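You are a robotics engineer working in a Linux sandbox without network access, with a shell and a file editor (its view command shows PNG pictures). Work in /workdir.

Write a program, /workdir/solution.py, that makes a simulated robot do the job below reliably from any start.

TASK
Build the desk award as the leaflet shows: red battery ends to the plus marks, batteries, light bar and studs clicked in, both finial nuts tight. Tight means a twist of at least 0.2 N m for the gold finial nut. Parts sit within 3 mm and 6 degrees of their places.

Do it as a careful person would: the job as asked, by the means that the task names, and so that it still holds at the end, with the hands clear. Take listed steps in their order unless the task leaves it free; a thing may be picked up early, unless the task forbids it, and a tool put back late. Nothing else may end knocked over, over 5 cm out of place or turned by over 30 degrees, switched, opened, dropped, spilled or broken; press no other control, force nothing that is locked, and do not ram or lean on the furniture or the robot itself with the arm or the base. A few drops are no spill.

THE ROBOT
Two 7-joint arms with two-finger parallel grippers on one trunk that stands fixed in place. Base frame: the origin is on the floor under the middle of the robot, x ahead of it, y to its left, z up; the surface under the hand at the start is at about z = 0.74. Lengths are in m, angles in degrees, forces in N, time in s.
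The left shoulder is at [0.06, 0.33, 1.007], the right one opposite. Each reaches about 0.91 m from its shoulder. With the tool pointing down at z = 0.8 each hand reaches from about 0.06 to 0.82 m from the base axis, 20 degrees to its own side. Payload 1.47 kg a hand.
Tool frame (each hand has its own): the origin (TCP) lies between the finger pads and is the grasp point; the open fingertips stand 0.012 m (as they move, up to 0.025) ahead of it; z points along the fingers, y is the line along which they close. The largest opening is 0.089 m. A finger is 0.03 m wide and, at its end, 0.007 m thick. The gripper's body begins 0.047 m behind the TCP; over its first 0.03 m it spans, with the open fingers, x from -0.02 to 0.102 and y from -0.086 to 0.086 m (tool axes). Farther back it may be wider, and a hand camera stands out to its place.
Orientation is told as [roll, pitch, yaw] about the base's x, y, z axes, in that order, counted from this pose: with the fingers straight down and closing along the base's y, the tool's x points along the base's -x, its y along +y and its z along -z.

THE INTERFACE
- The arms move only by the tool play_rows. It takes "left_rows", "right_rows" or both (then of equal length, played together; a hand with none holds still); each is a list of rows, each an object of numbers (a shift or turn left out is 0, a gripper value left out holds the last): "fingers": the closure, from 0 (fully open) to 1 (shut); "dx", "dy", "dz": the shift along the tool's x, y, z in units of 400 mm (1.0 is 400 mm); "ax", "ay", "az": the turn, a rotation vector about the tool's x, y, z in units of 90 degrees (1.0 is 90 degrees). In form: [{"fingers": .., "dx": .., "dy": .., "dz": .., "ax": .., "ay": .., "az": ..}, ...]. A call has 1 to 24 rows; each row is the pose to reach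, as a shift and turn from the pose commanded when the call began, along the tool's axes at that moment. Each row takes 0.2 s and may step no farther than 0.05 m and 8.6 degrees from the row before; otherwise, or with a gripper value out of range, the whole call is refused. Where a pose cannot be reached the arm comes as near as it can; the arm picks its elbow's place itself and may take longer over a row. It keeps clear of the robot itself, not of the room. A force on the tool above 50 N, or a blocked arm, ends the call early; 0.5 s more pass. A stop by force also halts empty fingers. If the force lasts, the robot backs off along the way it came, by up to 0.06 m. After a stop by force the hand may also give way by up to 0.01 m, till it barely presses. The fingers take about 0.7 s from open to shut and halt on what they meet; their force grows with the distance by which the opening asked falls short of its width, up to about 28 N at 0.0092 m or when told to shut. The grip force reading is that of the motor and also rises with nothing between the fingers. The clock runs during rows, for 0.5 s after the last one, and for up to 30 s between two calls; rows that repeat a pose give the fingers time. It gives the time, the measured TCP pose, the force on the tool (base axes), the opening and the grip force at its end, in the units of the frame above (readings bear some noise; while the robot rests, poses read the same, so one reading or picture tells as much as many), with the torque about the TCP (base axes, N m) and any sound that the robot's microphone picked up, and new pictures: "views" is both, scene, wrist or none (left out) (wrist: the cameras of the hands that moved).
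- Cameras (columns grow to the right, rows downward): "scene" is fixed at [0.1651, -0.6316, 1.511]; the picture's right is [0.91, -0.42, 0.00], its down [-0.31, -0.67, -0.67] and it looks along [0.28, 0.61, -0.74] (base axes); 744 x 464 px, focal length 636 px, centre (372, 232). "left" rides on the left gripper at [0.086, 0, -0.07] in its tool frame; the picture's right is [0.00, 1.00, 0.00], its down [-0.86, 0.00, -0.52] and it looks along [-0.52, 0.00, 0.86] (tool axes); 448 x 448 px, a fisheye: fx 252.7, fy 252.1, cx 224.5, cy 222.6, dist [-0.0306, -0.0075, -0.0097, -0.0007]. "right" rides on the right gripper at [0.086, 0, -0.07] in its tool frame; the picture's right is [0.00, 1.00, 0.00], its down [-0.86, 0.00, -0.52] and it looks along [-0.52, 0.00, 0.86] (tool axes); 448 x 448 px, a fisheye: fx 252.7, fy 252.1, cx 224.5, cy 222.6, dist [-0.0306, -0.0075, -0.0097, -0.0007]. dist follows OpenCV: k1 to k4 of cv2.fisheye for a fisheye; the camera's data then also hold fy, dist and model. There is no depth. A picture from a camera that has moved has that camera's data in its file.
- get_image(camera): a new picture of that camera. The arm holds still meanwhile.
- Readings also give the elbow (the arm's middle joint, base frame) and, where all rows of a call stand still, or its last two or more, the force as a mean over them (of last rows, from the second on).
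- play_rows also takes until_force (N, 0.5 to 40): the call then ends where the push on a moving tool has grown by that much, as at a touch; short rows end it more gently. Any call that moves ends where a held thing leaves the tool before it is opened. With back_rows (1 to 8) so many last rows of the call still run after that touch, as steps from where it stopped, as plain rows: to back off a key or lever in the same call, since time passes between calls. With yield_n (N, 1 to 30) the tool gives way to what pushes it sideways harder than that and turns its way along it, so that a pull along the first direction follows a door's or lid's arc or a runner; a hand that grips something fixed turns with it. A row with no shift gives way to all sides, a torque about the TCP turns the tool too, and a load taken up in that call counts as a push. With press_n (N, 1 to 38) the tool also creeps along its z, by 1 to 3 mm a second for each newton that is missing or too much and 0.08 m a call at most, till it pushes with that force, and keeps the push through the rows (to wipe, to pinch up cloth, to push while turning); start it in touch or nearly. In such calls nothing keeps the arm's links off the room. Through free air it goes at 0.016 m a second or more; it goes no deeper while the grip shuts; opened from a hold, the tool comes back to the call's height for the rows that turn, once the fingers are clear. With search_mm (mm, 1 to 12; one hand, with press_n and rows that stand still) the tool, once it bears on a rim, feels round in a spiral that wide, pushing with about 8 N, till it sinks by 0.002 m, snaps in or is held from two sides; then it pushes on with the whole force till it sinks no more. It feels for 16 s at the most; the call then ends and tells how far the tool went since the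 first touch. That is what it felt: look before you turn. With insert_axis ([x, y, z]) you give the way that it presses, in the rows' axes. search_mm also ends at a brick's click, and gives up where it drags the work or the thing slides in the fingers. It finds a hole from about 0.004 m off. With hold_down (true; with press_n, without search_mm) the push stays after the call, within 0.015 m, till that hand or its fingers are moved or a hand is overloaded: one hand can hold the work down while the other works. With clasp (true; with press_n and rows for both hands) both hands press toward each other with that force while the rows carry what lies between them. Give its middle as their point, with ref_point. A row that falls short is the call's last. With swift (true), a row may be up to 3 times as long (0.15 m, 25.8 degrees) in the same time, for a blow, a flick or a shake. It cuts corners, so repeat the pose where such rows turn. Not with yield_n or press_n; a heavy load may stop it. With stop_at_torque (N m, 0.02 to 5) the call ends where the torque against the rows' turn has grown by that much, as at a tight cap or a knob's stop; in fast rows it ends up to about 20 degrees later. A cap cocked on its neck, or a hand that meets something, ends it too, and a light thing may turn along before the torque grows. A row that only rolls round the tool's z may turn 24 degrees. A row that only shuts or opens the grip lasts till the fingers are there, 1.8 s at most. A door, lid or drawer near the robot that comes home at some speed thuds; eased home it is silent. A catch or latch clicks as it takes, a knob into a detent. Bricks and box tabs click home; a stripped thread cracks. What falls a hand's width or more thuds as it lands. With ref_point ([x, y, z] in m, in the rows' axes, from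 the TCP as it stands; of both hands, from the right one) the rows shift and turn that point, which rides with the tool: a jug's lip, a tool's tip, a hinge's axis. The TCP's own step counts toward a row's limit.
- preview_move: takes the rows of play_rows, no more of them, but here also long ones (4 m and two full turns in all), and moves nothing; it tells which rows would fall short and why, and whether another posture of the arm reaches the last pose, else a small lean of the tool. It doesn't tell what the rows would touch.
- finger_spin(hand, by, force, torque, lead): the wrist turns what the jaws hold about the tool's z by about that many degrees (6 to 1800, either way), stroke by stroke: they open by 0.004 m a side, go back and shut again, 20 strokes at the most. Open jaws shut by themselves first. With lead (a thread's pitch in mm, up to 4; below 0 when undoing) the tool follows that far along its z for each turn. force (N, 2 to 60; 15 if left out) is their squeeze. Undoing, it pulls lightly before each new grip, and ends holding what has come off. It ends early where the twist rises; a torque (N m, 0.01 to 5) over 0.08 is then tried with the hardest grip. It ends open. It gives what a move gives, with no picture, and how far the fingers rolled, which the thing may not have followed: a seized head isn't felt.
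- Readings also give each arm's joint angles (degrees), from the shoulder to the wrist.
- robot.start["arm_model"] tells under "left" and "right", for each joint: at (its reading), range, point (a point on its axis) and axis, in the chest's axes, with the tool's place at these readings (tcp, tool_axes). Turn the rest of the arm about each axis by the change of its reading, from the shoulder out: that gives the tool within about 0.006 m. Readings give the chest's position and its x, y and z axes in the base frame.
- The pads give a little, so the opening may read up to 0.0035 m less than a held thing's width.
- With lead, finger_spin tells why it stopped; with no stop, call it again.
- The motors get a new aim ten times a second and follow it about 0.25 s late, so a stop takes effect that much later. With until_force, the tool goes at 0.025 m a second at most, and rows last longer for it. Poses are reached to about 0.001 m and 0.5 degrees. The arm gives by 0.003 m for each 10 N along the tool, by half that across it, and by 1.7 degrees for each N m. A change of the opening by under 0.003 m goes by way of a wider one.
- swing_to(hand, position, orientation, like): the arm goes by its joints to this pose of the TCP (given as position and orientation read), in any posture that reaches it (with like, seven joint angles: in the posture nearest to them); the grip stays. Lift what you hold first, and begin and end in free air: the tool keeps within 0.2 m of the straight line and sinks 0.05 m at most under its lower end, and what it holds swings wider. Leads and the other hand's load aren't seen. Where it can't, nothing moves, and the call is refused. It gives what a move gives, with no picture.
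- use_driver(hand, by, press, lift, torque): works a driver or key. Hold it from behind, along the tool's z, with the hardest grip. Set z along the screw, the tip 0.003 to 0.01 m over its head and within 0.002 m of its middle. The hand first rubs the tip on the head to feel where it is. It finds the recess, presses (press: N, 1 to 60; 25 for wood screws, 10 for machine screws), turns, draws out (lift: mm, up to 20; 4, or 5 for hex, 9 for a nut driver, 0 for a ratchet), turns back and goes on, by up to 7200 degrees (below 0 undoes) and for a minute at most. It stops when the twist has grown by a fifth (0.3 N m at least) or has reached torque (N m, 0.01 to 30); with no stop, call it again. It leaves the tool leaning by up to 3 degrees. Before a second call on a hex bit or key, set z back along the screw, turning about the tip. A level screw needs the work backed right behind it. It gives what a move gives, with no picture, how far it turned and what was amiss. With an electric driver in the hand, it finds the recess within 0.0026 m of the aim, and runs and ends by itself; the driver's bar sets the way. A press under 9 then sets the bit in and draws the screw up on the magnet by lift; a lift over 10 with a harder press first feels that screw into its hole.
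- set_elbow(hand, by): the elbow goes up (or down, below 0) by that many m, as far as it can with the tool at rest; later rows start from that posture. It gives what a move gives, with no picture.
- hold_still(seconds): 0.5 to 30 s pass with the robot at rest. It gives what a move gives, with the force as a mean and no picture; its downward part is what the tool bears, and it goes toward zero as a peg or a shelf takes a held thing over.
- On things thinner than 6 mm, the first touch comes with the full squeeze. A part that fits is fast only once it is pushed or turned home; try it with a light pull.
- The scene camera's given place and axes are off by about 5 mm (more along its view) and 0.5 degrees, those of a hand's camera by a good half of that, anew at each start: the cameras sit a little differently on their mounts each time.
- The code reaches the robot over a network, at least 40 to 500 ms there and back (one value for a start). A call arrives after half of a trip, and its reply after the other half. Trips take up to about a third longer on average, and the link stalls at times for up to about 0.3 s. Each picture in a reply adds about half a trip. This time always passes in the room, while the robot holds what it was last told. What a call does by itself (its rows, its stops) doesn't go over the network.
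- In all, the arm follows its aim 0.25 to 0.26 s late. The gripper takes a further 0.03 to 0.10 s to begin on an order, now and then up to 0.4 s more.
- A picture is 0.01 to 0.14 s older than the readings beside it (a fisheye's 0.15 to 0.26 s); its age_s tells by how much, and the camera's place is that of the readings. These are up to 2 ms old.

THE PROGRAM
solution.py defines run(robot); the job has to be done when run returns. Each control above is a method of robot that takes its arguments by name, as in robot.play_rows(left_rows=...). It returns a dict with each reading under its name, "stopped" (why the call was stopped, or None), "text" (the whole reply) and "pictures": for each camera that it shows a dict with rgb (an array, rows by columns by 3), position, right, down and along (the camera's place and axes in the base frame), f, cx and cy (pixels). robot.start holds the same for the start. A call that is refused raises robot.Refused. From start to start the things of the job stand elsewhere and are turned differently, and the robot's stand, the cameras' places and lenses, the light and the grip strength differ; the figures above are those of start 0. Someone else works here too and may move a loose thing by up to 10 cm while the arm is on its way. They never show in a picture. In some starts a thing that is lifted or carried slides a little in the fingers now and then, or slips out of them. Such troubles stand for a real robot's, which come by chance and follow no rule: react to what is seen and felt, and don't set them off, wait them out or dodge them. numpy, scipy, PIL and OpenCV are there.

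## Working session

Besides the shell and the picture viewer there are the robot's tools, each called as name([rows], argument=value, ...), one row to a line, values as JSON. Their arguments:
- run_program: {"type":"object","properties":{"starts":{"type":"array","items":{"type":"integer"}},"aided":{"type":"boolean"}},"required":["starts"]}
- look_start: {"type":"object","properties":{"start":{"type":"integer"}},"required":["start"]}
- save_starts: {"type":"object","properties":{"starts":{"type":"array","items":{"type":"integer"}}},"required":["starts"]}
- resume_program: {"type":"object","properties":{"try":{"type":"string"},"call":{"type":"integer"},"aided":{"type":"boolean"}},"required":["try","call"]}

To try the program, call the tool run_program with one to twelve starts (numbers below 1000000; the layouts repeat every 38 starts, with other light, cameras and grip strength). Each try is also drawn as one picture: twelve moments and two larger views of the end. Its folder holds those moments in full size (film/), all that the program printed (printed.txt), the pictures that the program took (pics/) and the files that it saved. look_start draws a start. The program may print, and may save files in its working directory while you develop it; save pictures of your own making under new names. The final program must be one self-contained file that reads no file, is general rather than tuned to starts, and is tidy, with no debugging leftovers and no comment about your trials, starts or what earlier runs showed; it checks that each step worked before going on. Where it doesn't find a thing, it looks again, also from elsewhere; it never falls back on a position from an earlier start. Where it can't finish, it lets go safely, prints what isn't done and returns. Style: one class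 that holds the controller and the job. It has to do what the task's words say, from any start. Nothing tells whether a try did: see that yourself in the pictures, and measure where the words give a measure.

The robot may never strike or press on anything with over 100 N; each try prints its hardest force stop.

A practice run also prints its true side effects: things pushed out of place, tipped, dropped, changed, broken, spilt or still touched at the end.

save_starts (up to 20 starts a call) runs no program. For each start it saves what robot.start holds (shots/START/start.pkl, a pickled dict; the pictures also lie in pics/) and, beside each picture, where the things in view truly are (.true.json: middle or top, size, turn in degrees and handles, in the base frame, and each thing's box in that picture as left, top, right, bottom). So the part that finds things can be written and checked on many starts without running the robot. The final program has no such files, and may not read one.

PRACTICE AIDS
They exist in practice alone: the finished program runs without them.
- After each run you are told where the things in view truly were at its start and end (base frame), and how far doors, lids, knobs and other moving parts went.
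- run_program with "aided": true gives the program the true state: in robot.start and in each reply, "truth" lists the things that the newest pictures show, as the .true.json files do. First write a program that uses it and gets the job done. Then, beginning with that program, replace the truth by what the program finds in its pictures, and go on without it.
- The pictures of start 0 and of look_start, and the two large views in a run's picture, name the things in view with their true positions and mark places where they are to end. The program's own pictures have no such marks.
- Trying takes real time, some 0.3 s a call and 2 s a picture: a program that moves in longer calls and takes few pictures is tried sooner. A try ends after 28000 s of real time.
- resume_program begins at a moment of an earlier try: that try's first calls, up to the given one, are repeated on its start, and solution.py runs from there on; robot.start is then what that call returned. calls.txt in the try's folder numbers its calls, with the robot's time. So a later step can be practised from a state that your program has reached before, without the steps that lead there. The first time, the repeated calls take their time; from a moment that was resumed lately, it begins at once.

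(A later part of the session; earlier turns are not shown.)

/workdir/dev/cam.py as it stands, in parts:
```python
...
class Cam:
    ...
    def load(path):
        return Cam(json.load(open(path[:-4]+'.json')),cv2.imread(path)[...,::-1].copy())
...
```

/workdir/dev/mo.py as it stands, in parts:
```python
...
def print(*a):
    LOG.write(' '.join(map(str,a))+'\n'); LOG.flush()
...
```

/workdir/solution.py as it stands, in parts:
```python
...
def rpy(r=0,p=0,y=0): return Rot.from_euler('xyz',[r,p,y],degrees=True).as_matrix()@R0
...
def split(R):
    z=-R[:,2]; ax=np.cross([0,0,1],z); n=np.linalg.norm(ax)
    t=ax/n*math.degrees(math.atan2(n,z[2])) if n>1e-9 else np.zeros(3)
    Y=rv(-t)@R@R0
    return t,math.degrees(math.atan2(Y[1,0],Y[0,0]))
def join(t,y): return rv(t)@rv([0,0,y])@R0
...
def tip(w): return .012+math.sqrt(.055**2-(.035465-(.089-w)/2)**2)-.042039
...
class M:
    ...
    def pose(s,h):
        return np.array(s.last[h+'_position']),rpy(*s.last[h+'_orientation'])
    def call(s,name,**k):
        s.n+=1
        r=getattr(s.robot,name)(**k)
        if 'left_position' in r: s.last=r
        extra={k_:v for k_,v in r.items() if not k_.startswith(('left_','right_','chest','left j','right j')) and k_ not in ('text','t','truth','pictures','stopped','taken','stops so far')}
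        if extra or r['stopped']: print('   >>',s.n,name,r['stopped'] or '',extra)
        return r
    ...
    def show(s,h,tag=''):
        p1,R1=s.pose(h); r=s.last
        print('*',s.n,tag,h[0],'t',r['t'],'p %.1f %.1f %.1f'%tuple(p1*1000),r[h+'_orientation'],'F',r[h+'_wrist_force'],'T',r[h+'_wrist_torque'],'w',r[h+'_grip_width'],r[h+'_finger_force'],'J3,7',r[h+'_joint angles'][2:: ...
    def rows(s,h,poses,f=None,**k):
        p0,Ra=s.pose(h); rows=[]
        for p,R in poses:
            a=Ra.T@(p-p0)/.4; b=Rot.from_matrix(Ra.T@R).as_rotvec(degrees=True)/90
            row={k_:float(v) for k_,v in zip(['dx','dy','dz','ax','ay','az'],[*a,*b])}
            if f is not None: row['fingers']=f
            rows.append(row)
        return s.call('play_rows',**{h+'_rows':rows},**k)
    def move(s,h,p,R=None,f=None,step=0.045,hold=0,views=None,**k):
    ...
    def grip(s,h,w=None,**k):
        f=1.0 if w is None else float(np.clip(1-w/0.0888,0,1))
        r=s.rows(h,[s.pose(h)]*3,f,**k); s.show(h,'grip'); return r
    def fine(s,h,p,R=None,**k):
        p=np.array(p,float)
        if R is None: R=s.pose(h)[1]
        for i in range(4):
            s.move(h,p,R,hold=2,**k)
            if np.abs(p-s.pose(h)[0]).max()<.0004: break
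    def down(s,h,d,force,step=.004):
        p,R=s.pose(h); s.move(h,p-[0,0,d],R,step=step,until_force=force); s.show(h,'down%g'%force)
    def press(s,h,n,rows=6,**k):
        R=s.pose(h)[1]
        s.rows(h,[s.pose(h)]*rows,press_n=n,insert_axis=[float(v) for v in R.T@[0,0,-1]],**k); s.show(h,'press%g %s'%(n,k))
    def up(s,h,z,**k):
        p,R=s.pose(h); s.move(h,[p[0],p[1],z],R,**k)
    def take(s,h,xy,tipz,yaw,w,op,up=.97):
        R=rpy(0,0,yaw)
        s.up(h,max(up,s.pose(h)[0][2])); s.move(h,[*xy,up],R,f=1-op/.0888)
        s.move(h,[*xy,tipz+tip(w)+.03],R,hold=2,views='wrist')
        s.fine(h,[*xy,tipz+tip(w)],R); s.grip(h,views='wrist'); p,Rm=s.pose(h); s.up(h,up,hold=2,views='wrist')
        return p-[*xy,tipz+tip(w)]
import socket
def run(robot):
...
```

View /workdir/tmp/m0.png

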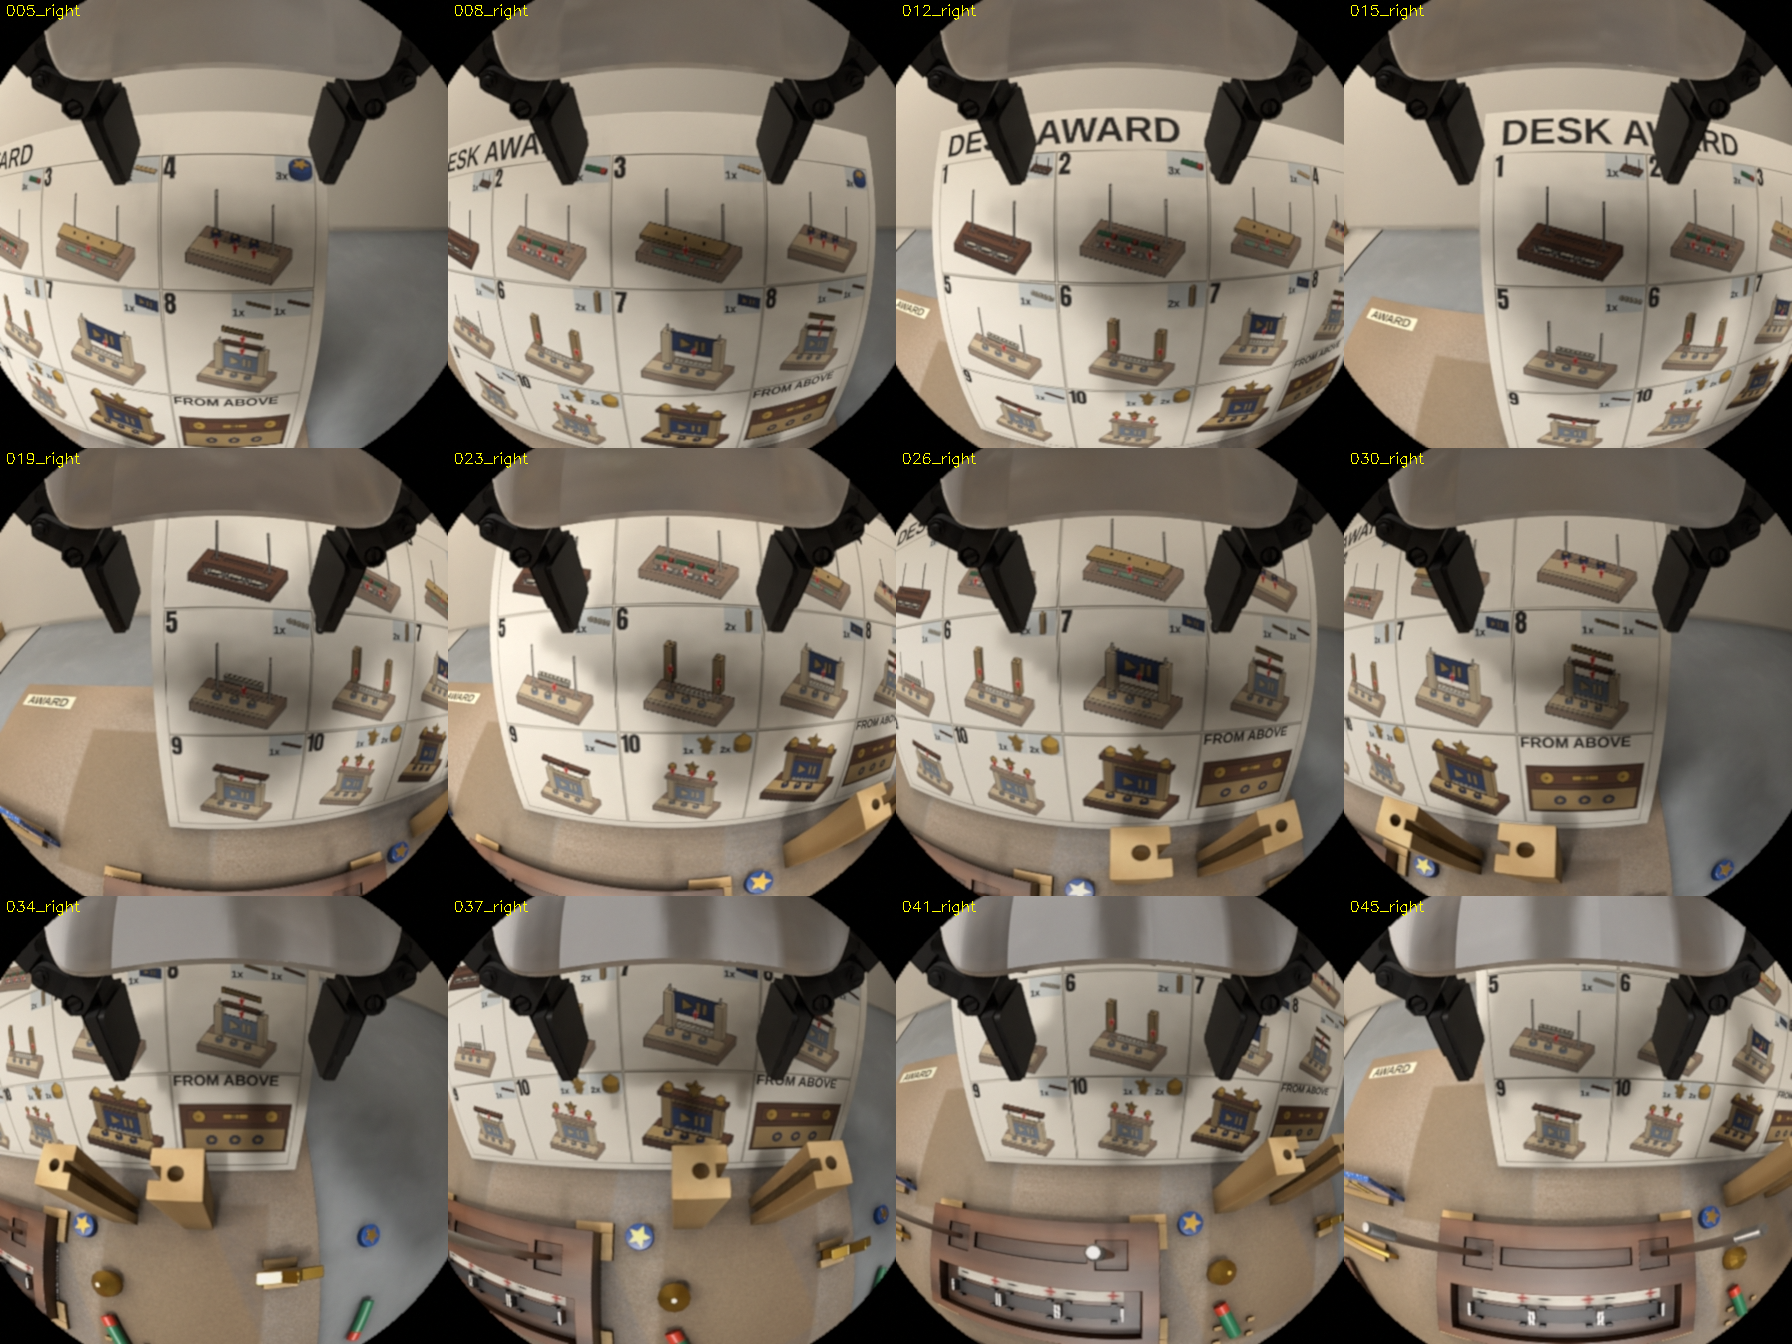

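View /workdir/tmp/m1.png

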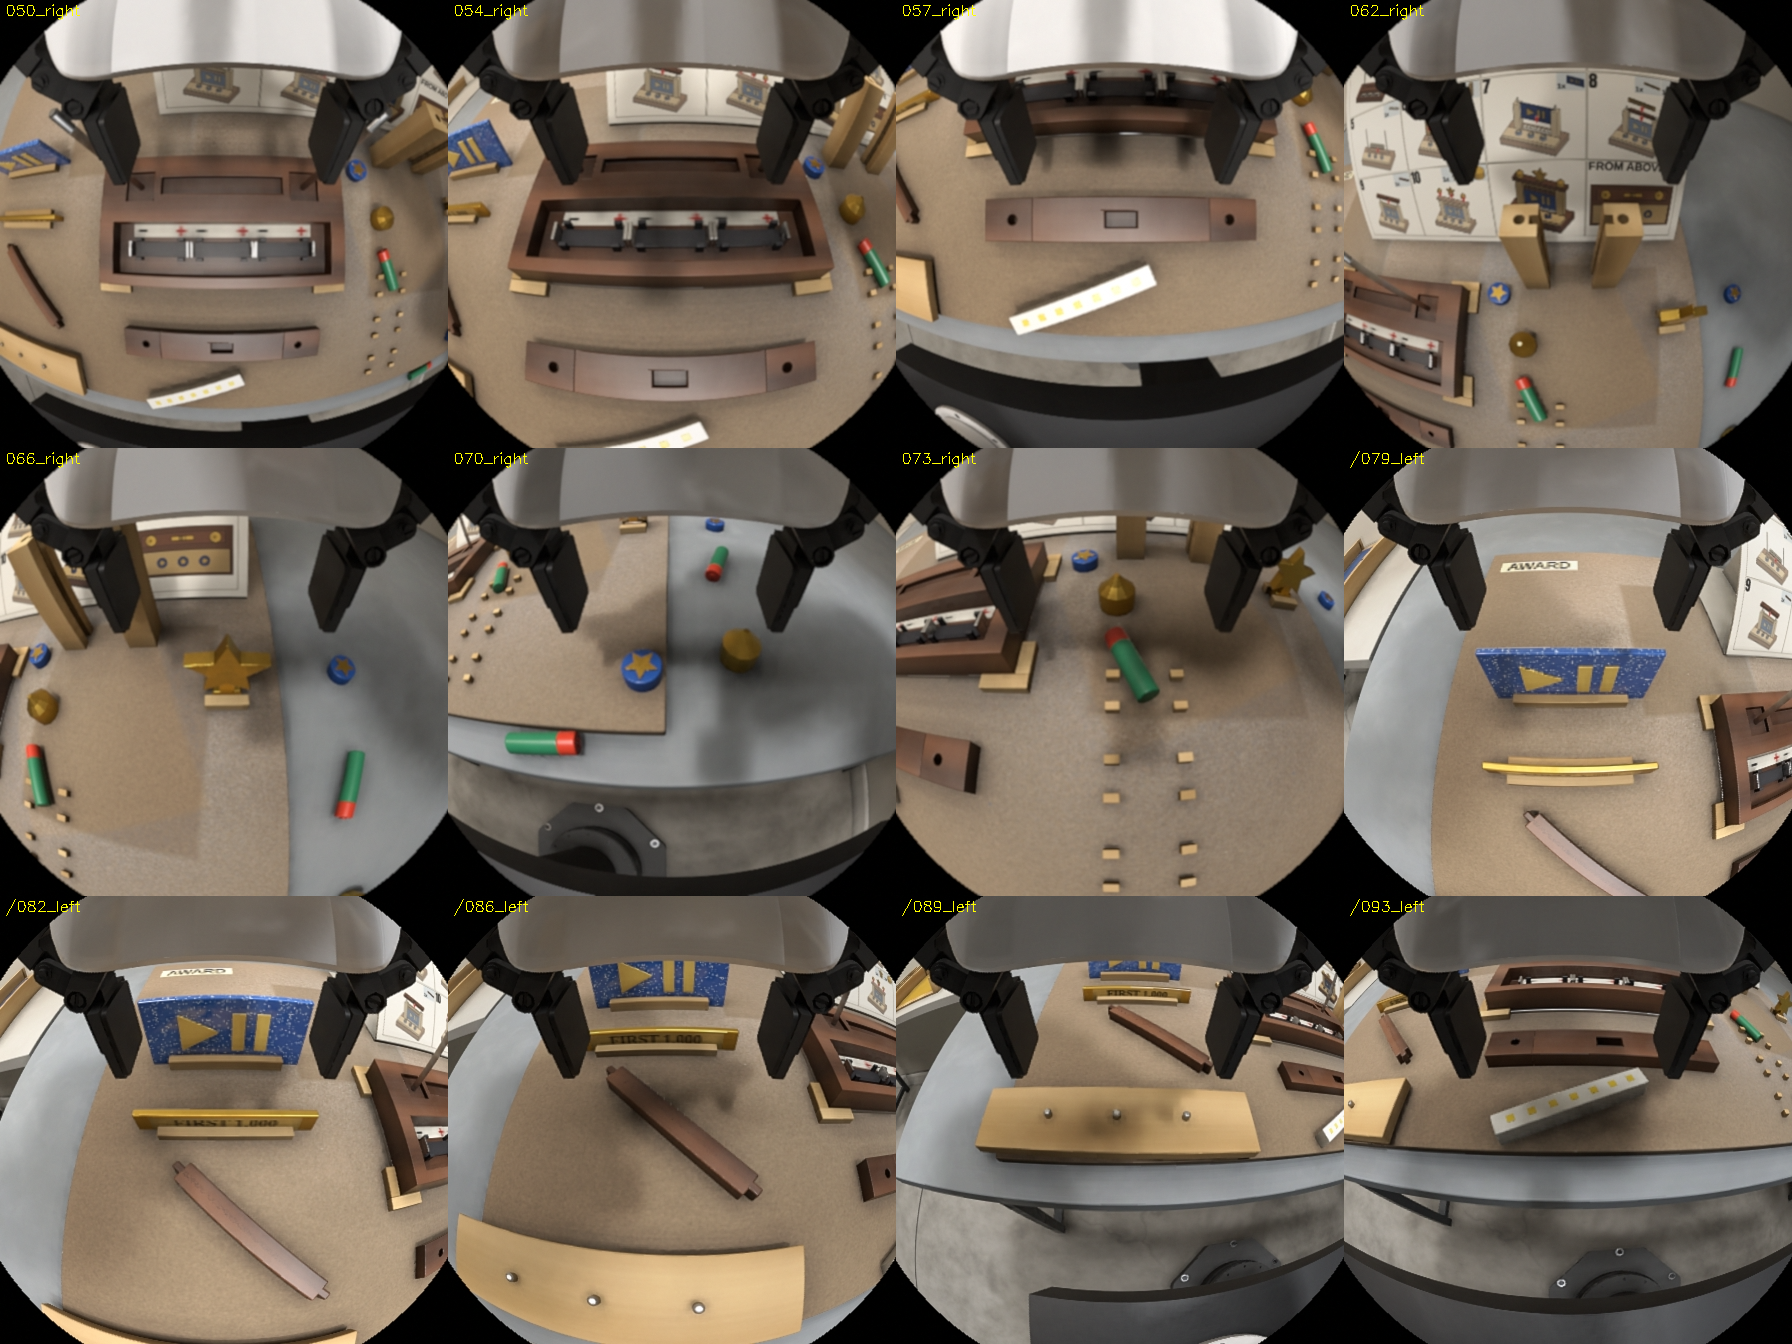

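```bash
cd /workdir; python -c "
import pickle,json
a=pickle.load(open('tmp/allt.pkl','rb'))
print(type(a),len(a))
for t in a[31]: print(t)
"; cat runs/007_start31/printed.txt | head -30; ls shots/31 shots/31/pics; cat shots/31/pics/000_scene.true.json | head -c 1500
```

```text
<class 'dict'> 38
{'name': 'maple battery cover', 'centre': [0.27, 0.28, 0.76], 'size': [0.216, 0.056, 0.023], 'yaw': -90.0, 'tilt': 0, 'foot_top_z': [0.749, 0.772], 'box': [200, 27, 368, 83]}
{'name': 'grooved maple pillar', 'centre': [0.505, -0.16, 0.809], 'size': [0.026, 0.026, 0.12], 'yaw': -90.0, 'tilt': 0, 'foot_top_z': [0.749, 0.869], 'box': [2, 199, 49, 248]}
{'name': 'grooved maple pillar', 'centre': [0.505, -0.23, 0.809], 'size': [0.026, 0.026, 0.12], 'yaw': 90.0, 'tilt': 0, 'foot_top_z': [0.749, 0.869], 'box': [-14, 200, 26, 246]}
{'name': 'blue play panel', 'centre': [0.499, 0.28, 0.784], 'size': [0.135, 0.008, 0.07], 'yaw': -90.0, 'tilt': 0, 'foot_top_z': [0.749, 0.819], 'box': [233, 196, 329, 221]}
{'name': 'walnut middle rail', 'centre': [0.334, 0.345, 0.755], 'size': [0.135, 0.016, 0.013], 'yaw': -100.0, 'tilt': 0, 'foot_top_z': [0.749, 0.762], 'box': [281, 79, 367, 116]}
{'name': 'gold name panel', 'centre': [0.557, 0.339, 0.759], 'size': [0.135, 0.006, 0.021], 'yaw': -77.0, 'tilt': 0, 'foot_top_z': [0.749, 0.77], 'box': [267, 219, 344, 243]}
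{'name': 'walnut top beam', 'centre': [0.303, 0.03, 0.756], 'size': [0.196, 0.03, 0.014], 'yaw': -90.0, 'tilt': 0, 'foot_top_z': [0.749, 0.763], 'box': [48, 59, 174, 105]}
{'name': 'gold star crest', 'centre': [0.45, -0.3, 0.78], 'size': [0.051, 0.01, 0.063], 'yaw': -90.0, 'tilt': 0, 'foot_top_z': [0.749, 0.812], 'box': [-18, 183, 1, 201]}
{'name': 'green battery cell', 'centre': [0.376, -0.219, 0.756], 'size': [0.05, 0.014, 0.014], 'yaw': -48.0, 'tilt': 0, 'foot_top_z': [0.749, 0.763], 'box': [2, 136, 16, 161]}
{'name': 'green battery cell', 'centre': [0.514, -0.301, 0.756], 'size': [0.05, 0.014, 0.014], 'yaw': -100.0, 'tilt': 0, 'foot_top_z': [0.749, 0.763], 'box': [-3, 207, 6, 215]}
{'name': 'green battery cell', 'centre': [0.357, -0.316, 0.756], 'size': [0.05, 0.014, 0.014], 'yaw': -105.0, 'tilt': 0, 'foot_top_z': [0.749, 0.763], 'box': [-22, 140, -5, 159]}
{'name': 'blue star stud', 'centre': [0.357, -0.131, 0.754], 'size': [0.024, 0.024, 0.011], 'yaw': 23.0, 'tilt': 0, 'foot_top_z': [0.749, 0.76], 'box': [27, 122, 43, 140]}
{'name': 'blue star stud', 'centre': [0.318, -0.218, 0.754], 'size': [0.024, 0.024, 0.011], 'yaw': -18.0, 'tilt': 0, 'foot_top_z': [0.749, 0.76], 'box': [-1, 112, 13, 131]}
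{'name': 'blue star stud', 'centre': [0.534, -0.37, 0.745], 'size': [0.024, 0.024, 0.011], 'yaw': 134.0, 'tilt': 0, 'foot_top_z': [0.74, 0.751], 'box': [-8, 212, -1, 221]}
{'name': 'gold finial nut', 'centre': [0.238, -0.377, 0.754], 'size': [0.027, 0.027, 0.028], 'yaw': 28.0, 'tilt': 0, 'foot_top_z': [0.74, 0.768], 'box': [-23, 103, -18, 113]}
{'name': 'gold finial nut', 'centre': [0.247, 0.0, 0.763], 'size': [0.027, 0.027, 0.028], 'yaw': 27.0, 'tilt': 0, 'foot_top_z': [0.749, 0.777], 'box': [74, 38, 102, 64]}
shots/31:
pics
start.pkl

shots/31/pics:
000_left.json
000_left.png
000_left.true.json
000_right.json
000_right.png
000_right.true.json
000_scene.json
000_scene.png
000_scene.true.json
{"time_s": 0.0, "things": [{"name": "maple battery cover", "centre": [0.27, 0.28, 0.76], "size": [0.216, 0.056, 0.023], "yaw": -90.0, "tilt": 0, "foot_top_z": [0.749, 0.772], "box": [220, 155, 268, 208]}, {"name": "grooved maple pillar", "centre": [0.505, -0.16, 0.809], "size": [0.026, 0.026, 0.12], "yaw": -90.0, "tilt": 0, "foot_top_z": [0.749, 0.869], "box": [418, 209, 441, 272]}, {"name": "grooved maple pillar", "centre": [0.505, -0.23, 0.809], "size": [0.026, 0.026, 0.12], "yaw": 90.0, "tilt": 0, "foot_top_z": [0.749, 0.869], "box": [437, 231, 464, 295]}, {"name": "blue play panel", "centre": [0.499, 0.28, 0.784], "size": [0.135, 0.008, 0.07], "yaw": -90.0, "tilt": 0, "foot_top_z": [0.749, 0.819], "box": [321, 124, 344, 172]}, {"name": "walnut middle rail", "centre": [0.334, 0.345, 0.755], "size": [0.135, 0.016, 0.013], "yaw": -100.0, "tilt": 0, "foot_top_z": [0.749, 0.762], "box": [255, 147, 268, 178]}, {"name": "gold name panel", "centre": [0.557, 0.339, 0.759], "size": [0.135, 0.006, 0.021], "yaw": -77.0, "tilt": 0, "foot_top_z": [0.749, 0.77], "box": [329, 129, 362, 156]}, {"name":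 "walnut top beam", "centre": [0.303, 0.03, 0.756], "size": [0.196, 0.03, 0.014], "yaw": -90.0, "tilt": 0, "foot_top_z": [0.749, 0.763], "box": [270, 207, 317, 270]}, {"name": "gold star crest", "centre": [0.45, -0.3, 0.78], "size": [0.051, 0.01, 0.063], "yaw": -90.0, "tilt": 0, "foot_top_z": [0.749, 0.812], "box": [433, 296, 454, 329]}, {"name": "green battery cell", "centre": [0.376, -0.21
```

```bash
cd /workdir; python - <<'E'
s=open('solution.py').read()
head=s[:s.index('import socket')]
body='''
import pickle
B=np.array([0.4254,0.0309,0.779])
def truth(m,r,name):
    for t in r.get('truth',[]):
        if name in t['name']: print('      T',t['name'],t['centre'],t['yaw'],t['tilt'])
def put(m,h,seat,R,up,above,name,n=10,w=.03,search=None,over=.008):
    m.up(h,up); m.move(h,[*seat[:2],up],R); m.fine(h,seat+[0,0,above],R); truth(m,m.call('get_image',camera=h),name); print('seat',name,seat); m.show(h)
    m.down(h,above+over,5,step=.008)
    if m.pose(h)[0][2]>seat[2]+.003: m.press(h,n,search_mm=3)
    else: m.press(h,n)
    if w is None: return
    m.grip(h,w); r=m.up(h,seat[2]+.06,hold=2); truth(m,m.call('get_image',camera=h),name); m.call('get_image',camera='scene'); m.up(h,up)
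def light(m):
    h='left'; th=178.5
    m.take(h,(.529+.018,.190-.0005),.756,th,.015,.035)
    R=join(np.array([0,-6.,0]),90)
    seat=B+[.031,-.018,.001]-R[:,2]*tip(.015)
    m.move(h,[*seat[:2],.97],R); m.move(h,seat+[0,0,.06],until_force=5);m.show(h); m.fine(h,seat+[0,0,.02],R); m.call('get_image',camera=h); print('seat',seat); m.show(h)
    m.down(h,.025,5); m.call('get_image',camera='scene'); m.grip(h,.022); m.up(h,.86,hold=2,views='wrist'); m.up(h,.97)
    R=rpy(0,0,8)
    m.move(h,[B[0]+.031,B[1],.97],R,f=1); m.move(h,[B[0]+.031,B[1],.83],R,until_force=5); m.show(h); m.down(h,.03,5); m.press(h,10); m.press(h,20); m.up(h,.87,hold=2,views='wrist'); m.up(h,.97)
    m.move(h,[.3,.5,1.0],rpy(0,0,90))
def pillars(m):
    h='right'
    for y,k in ((-.16,1),(-.23,-1)):
        m.take(h,(.505,y),.869-.03,-90,.026,.05,up=1.05)
        put(m,h,B+[.031,.075*k,-.005+.09+tip(.026)],rpy(0,0,-90),1.06,.148,'pillar',w=.04)
    m.move(h,[.3,-.4,1.0],rpy(0,0,-90))
def panels(m):
    h='left'
    m.take(h,(.4994,.2809),.819-.018,90,.008,.03,up=1.0)
    put(m,h,B+[.031,0,.052+tip(.008)],rpy(0,0,90),1.0,.125,'play',w=.02)
    m.take(h,(.334,.345),.752,80,.016,.035,up=1.0)
    put(m,h,B+[.031,0,.07+.003+tip(.016)],rpy(0,0,90),1.0,.055,'rail',w=.026)
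    m.take(h,(.557,.339),.757,103,.006,.03,up=1.0)
    put(m,h,B+[.031,0,.083+.008+tip(.006)],rpy(0,0,90),1.0,.04,'name',w=.02)
def beam(m):
    h='left'
    m.take(h,(.3034,.0305),.752,90,.03,.05,up=1.0)
    put(m,h,B+[.031,0,.115+.003+tip(.03)],rpy(0,0,90),1.0,.03,'beam',w=.04)
    m.move(h,[.3,.5,1.0],rpy(0,0,90))
def crest(m):
    h='right'
    m.take(h,(.4504,-.2995),.812-.03,-90,.01,.03,up=1.02)
    put(m,h,B+[.031,0,.121+.033+tip(.01)],rpy(0,0,-90),1.02,.015,'crest',w=.025)
def nuts(m):
    h='right'
    for (x,y,z),k in (((.238,-.377,.74),-1),((.247,0,.749),1)):
        m.take(h,(x,y),z+.003,-90 if k>0 else 180,.027,.045,up=1.02)
        R=rpy(0,0,180 if k<0 else 180)
        seat=B+[.031,.075*k,.137+.003+tip(.027)]
        m.move(h,[*seat[:2],1.02],R); m.fine(h,seat+[0,0,.008],R); truth(m,m.call('get_image',camera=h),'nut'); print('seat',seat)
        m.down(h,.02,4); truth(m,m.call('get_image',camera=h),'nut')
        for i in range(5):
            r=m.call('finger_spin',hand=h,by=720,force=15,torque=.3,lead=1.5 if k<0 else 1.0); m.show(h,'spin'); print(r['text'][:60],'...',r['text'][-400:])
            truth(m,m.call('get_image',camera=h),'nut')
            if r['stopped']: break
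        m.up(h,1.02)
    m.move(h,[.3,-.4,1.05],rpy(0,0,-90))
def kin(m):
    print(m.robot.start['arm_model'])
    def pv(h,poses):
        p0,Ra=m.pose(h); rows=[]
        for p,R in poses:
            a=Ra.T@(np.array(p)-p0)/.4; b=Rot.from_matrix(Ra.T@R).as_rotvec(degrees=True)/90
            rows.append({k_:float(v) for k_,v in zip(['dx','dy','dz','ax','ay','az'],[*a,*b])})
        t=time.time(); r=m.robot.preview_move(**{h+'_rows':rows}); print('PV',round(time.time()-t,2),r)
    def st(h): print('  J',m.last['t'],m.last[h+'_position'],m.last[h+'_orientation'],m.last[h+'_joint angles'],m.last[h+'_elbow'])
    for h,s in (('left',1),('right',-1)):
        st(h)
        pv(h,[([.4,.4*s,1.05],rpy(0,0,90*s)),([.9,.4*s,.8],rpy(0,0,90*s)),([.4,.3*s,.8],rpy(0,0,180))])
        pv(h,[([.4,.4*s,1.05],rpy(0,0,90*s)),([.4,.4*s,1.05],rpy(0,0,180)),([.4,.4*s,1.05],rpy(0,0,270*s)),([.4,.4*s,1.05],rpy(0,0,0))])
        try:
            r=m.call('swing_to',hand=h,position=[.4,.4*s,1.1],orientation=[0,0,90*s],like=[10*s,-15,0,110,0,80,0]); print(r['text']); st(h)
        except m.robot.Refused as e: print('REF',e)
    for h,s in (('left',1),('right',-1)):
        for p,o in (([.4,.4*s,1.05],(0,0,180)),([.45,0,1.05],(0,0,180)),([.45,0,1.05],(0,0,90)),([.45,0,1.05],(0,0,-90)),([.2,0,1.0],(0,0,90*s)),([.2,0,.85],(0,0,90*s)),([.2,.3*s,.85],(0,0,90*s)),([.2,.3*s,.85],(0,0,180)),([.2,.5*s,.85],(0,0,180)),([.3,.4*s,1.05],(0,-31,180)),([.3,.4*s,1.05],(0,31,180)),([.35,.1*s,1.05],(0,31,180)),([.3,.05*s,1.05],(-45*s,0,0+180)),([.3,.05*s,1.05],(45*s,0,180)),([.3,.05*s,1.05],(80*s,0,180)),([.3,.4*s,1.05],(0,0,90*s))):
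            print('go',p,o); m.move(h,p,rpy(*o),hold=2); st(h)
def run(robot):
    m=M(robot); st=int(os.getcwd().split('start')[-1])
    if st==69: return kin(m)
    m.move('left',[0.3,0.55,1.05],rpy(0,0,90)); m.move('right',[.3,-.4,1.05],rpy(0,0,-90))
    if st==31: light(m); pillars(m); panels(m)
    else: pillars(m); beam(m); crest(m); nuts(m)
    m.call('get_image',camera='scene')
'''
open('solution.py','w').write(head+body)
E
```

```text
(no output)
```

run_program(starts=[31,69,107], aided=true)

```text
start 31: the program ran to its end; ended at 241 s after 137 calls; force stops 0; side effects: none; picture: runs/008_start31/film.png
truly, at the start (base frame, m): maple battery cover middle [0.27, 0.28, 0.76], turned -90.0 degrees; grooved maple pillar middle [0.505, -0.16, 0.809], turned -90.0 degrees; grooved maple pillar middle [0.505, -0.23, 0.809], turned 90.0 degrees; blue play panel middle [0.499, 0.28, 0.784], turned -90.0 degrees; walnut middle rail middle [0.334, 0.345, 0.755], turned -100.0 degrees; gold name panel middle [0.557, 0.339, 0.759], turned -77.0 degrees; walnut top beam middle [0.303, 0.03, 0.756], turned -90.0 degrees; gold star crest middle [0.45, -0.3, 0.78], turned -90.0 degrees; green battery cell middle [0.376, -0.219, 0.756], turned -48.0 degrees; green battery cell middle [0.514, -0.301, 0.756], turned -100.0 degrees; green battery cell middle [0.357, -0.316, 0.756], turned -105.0 degrees; blue star stud middle [0.357, -0.131, 0.754], turned 23.0 degrees; blue star stud middle [0.318, -0.218, 0.754], turned -18.0 degrees; blue star stud middle [0.534, -0.37, 0.745], turned 134.0 degrees; gold finial nut middle [0.238, -0.377, 0.754], turned 28.0 degrees; gold finial nut middle [0.247, 0.0, 0.763], turned 27.0 degrees
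truly, at the end (base frame, m): maple battery cover middle [0.27, 0.28, 0.76], turned -90.0 degrees; grooved maple pillar middle [0.457, 0.106, 0.834], turned -90.0 degrees; grooved maple pillar middle [0.456, -0.044, 0.834], turned 92.0 degrees; walnut middle rail middle [0.457, 0.032, 0.866], turned -90.0 degrees; gold name panel middle [0.457, 0.032, 0.882], turned -90.0 degrees; walnut top beam middle [0.303, 0.03, 0.756], turned -90.0 degrees; gold star crest middle [0.45, -0.3, 0.78], turned -90.0 degrees; green battery cell middle [0.376, -0.219, 0.756], turned -48.0 degrees; green battery cell middle [0.514, -0.301, 0.756], turned -100.0 degrees; green battery cell middle [0.357, -0.316, 0.756], turned -105.0 degrees; blue star stud middle [0.357, -0.131, 0.754], turned 23.0 degrees; blue star stud middle [0.318, -0.218, 0.754], turned -18.0 degrees; blue star stud middle [0.534, -0.37, 0.745], turned 134.0 degrees; gold finial nut middle [0.238, -0.377, 0.754], turned 28.0 degrees; gold finial nut middle [0.247, 0.0, 0.763], turned 27.0 degrees; walnut award plinth middle [0.425, 0.031, 0.833], turned -90.0 degrees

start 69: the program ran to its end; ended at 114 s after 43 calls; force stops 0; side effects: none; picture: runs/008_start69/film.png
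truly, at the start (base frame, m): maple battery cover middle [0.27, 0.28, 0.76], turned -90.0 degrees; grooved maple pillar middle [0.505, -0.16, 0.809], turned -90.0 degrees; grooved maple pillar middle [0.505, -0.23, 0.809], turned 90.0 degrees; blue play panel middle [0.499, 0.28, 0.784], turned -90.0 degrees; walnut middle rail middle [0.334, 0.345, 0.755], turned -100.0 degrees; gold name panel middle [0.557, 0.339, 0.759], turned -77.0 degrees; walnut top beam middle [0.303, 0.03, 0.756], turned -90.0 degrees; gold star crest middle [0.45, -0.3, 0.78], turned -90.0 degrees; green battery cell middle [0.376, -0.219, 0.756], turned -48.0 degrees; green battery cell middle [0.514, -0.301, 0.756], turned -100.0 degrees; green battery cell middle [0.357, -0.316, 0.756], turned -105.0 degrees; blue star stud middle [0.357, -0.131, 0.754], turned 23.0 degrees; blue star stud middle [0.318, -0.218, 0.754], turned -18.0 degrees; blue star stud middle [0.534, -0.37, 0.745], turned 134.0 degrees; gold finial nut middle [0.238, -0.377, 0.754], turned 28.0 degrees; gold finial nut middle [0.247, 0.0, 0.763], turned 27.0 degrees
truly, at the end (base frame, m): maple battery cover middle [0.27, 0.28, 0.76], turned -90.0 degrees; grooved maple pillar middle [0.505, -0.16, 0.809], turned -90.0 degrees; grooved maple pillar middle [0.505, -0.23, 0.809], turned 90.0 degrees; blue play panel middle [0.499, 0.28, 0.784], turned -90.0 degrees; walnut middle rail middle [0.334, 0.345, 0.755], turned -100.0 degrees; gold name panel middle [0.557, 0.339, 0.759], turned -77.0 degrees; walnut top beam middle [0.303, 0.03, 0.756], turned -90.0 degrees; gold star crest middle [0.45, -0.3, 0.78], turned -90.0 degrees; green battery cell middle [0.376, -0.219, 0.756], turned -48.0 degrees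; green battery cell middle [0.514, -0.301, 0.756], turned -100.0 degrees; green battery cell middle [0.357, -0.316, 0.756], turned -105.0 degrees; blue star stud middle [0.357, -0.131, 0.754], turned 23.0 degrees; blue star stud middle [0.318, -0.218, 0.754], turned -18.0 degrees; blue star stud middle [0.534, -0.37, 0.745], turned 134.0 degrees; gold finial nut middle [0.238, -0.377, 0.754], turned 28.0 degrees; gold finial nut middle [0.247, 0.0, 0.763], turned 27.0 degrees

start 107: the program ran to its end; ended at 428 s after 143 calls; force stops 0; side effects: none; picture: runs/008_start107/film.png
truly, at the start (base frame, m): maple battery cover middle [0.27, 0.28, 0.76], turned -90.0 degrees; grooved maple pillar middle [0.505, -0.16, 0.809], turned -90.0 degrees; grooved maple pillar middle [0.505, -0.23, 0.809], turned 90.0 degrees; blue play panel middle [0.499, 0.28, 0.784], turned -90.0 degrees; walnut middle rail middle [0.334, 0.345, 0.755], turned -100.0 degrees; gold name panel middle [0.557, 0.339, 0.759], turned -77.0 degrees; walnut top beam middle [0.303, 0.03, 0.756], turned -90.0 degrees; gold star crest middle [0.45, -0.3, 0.78], turned -90.0 degrees; green battery cell middle [0.376, -0.219, 0.756], turned -48.0 degrees; green battery cell middle [0.514, -0.301, 0.756], turned -100.0 degrees; green battery cell middle [0.357, -0.316, 0.756], turned -105.0 degrees; blue star stud middle [0.357, -0.131, 0.754], turned 23.0 degrees; blue star stud middle [0.318, -0.218, 0.754], turned -18.0 degrees; blue star stud middle [0.534, -0.37, 0.745], turned 134.0 degrees; gold finial nut middle [0.238, -0.377, 0.754], turned 28.0 degrees; gold finial nut middle [0.247, 0.0, 0.763], turned 27.0 degrees
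truly, at the end (base frame, m): maple battery cover middle [0.27, 0.28, 0.76], turned -90.0 degrees; grooved maple pillar middle [0.505, -0.16, 0.809], turned -91.0 degrees; grooved maple pillar middle [0.456, -0.045, 0.834], turned 90.0 degrees; blue play panel middle [0.499, 0.28, 0.784], turned -90.0 degrees; walnut middle rail middle [0.334, 0.345, 0.755], turned -100.0 degrees; gold name panel middle [0.557, 0.339, 0.759], turned -77.0 degrees; walnut top beam middle [0.457, 0.03, 0.895], turned -90.0 degrees; gold star crest middle [0.457, 0.034, 0.923], turned -90.0 degrees; green battery cell middle [0.376, -0.219, 0.756], turned -48.0 degrees; green battery cell middle [0.514, -0.301, 0.756], turned -100.0 degrees; green battery cell middle [0.357, -0.316, 0.756], turned -105.0 degrees; blue star stud middle [0.357, -0.131, 0.754], turned 23.0 degrees; blue star stud middle [0.318, -0.218, 0.754], turned -18.0 degrees; blue star stud middle [0.534, -0.37, 0.745], turned 134.0 degrees; gold finial nut middle [0.464, 0.005, 0.916], turned 87.0 degrees; gold finial nut middle [0.457, 0.105, 0.922], turned -63.0 degrees
```

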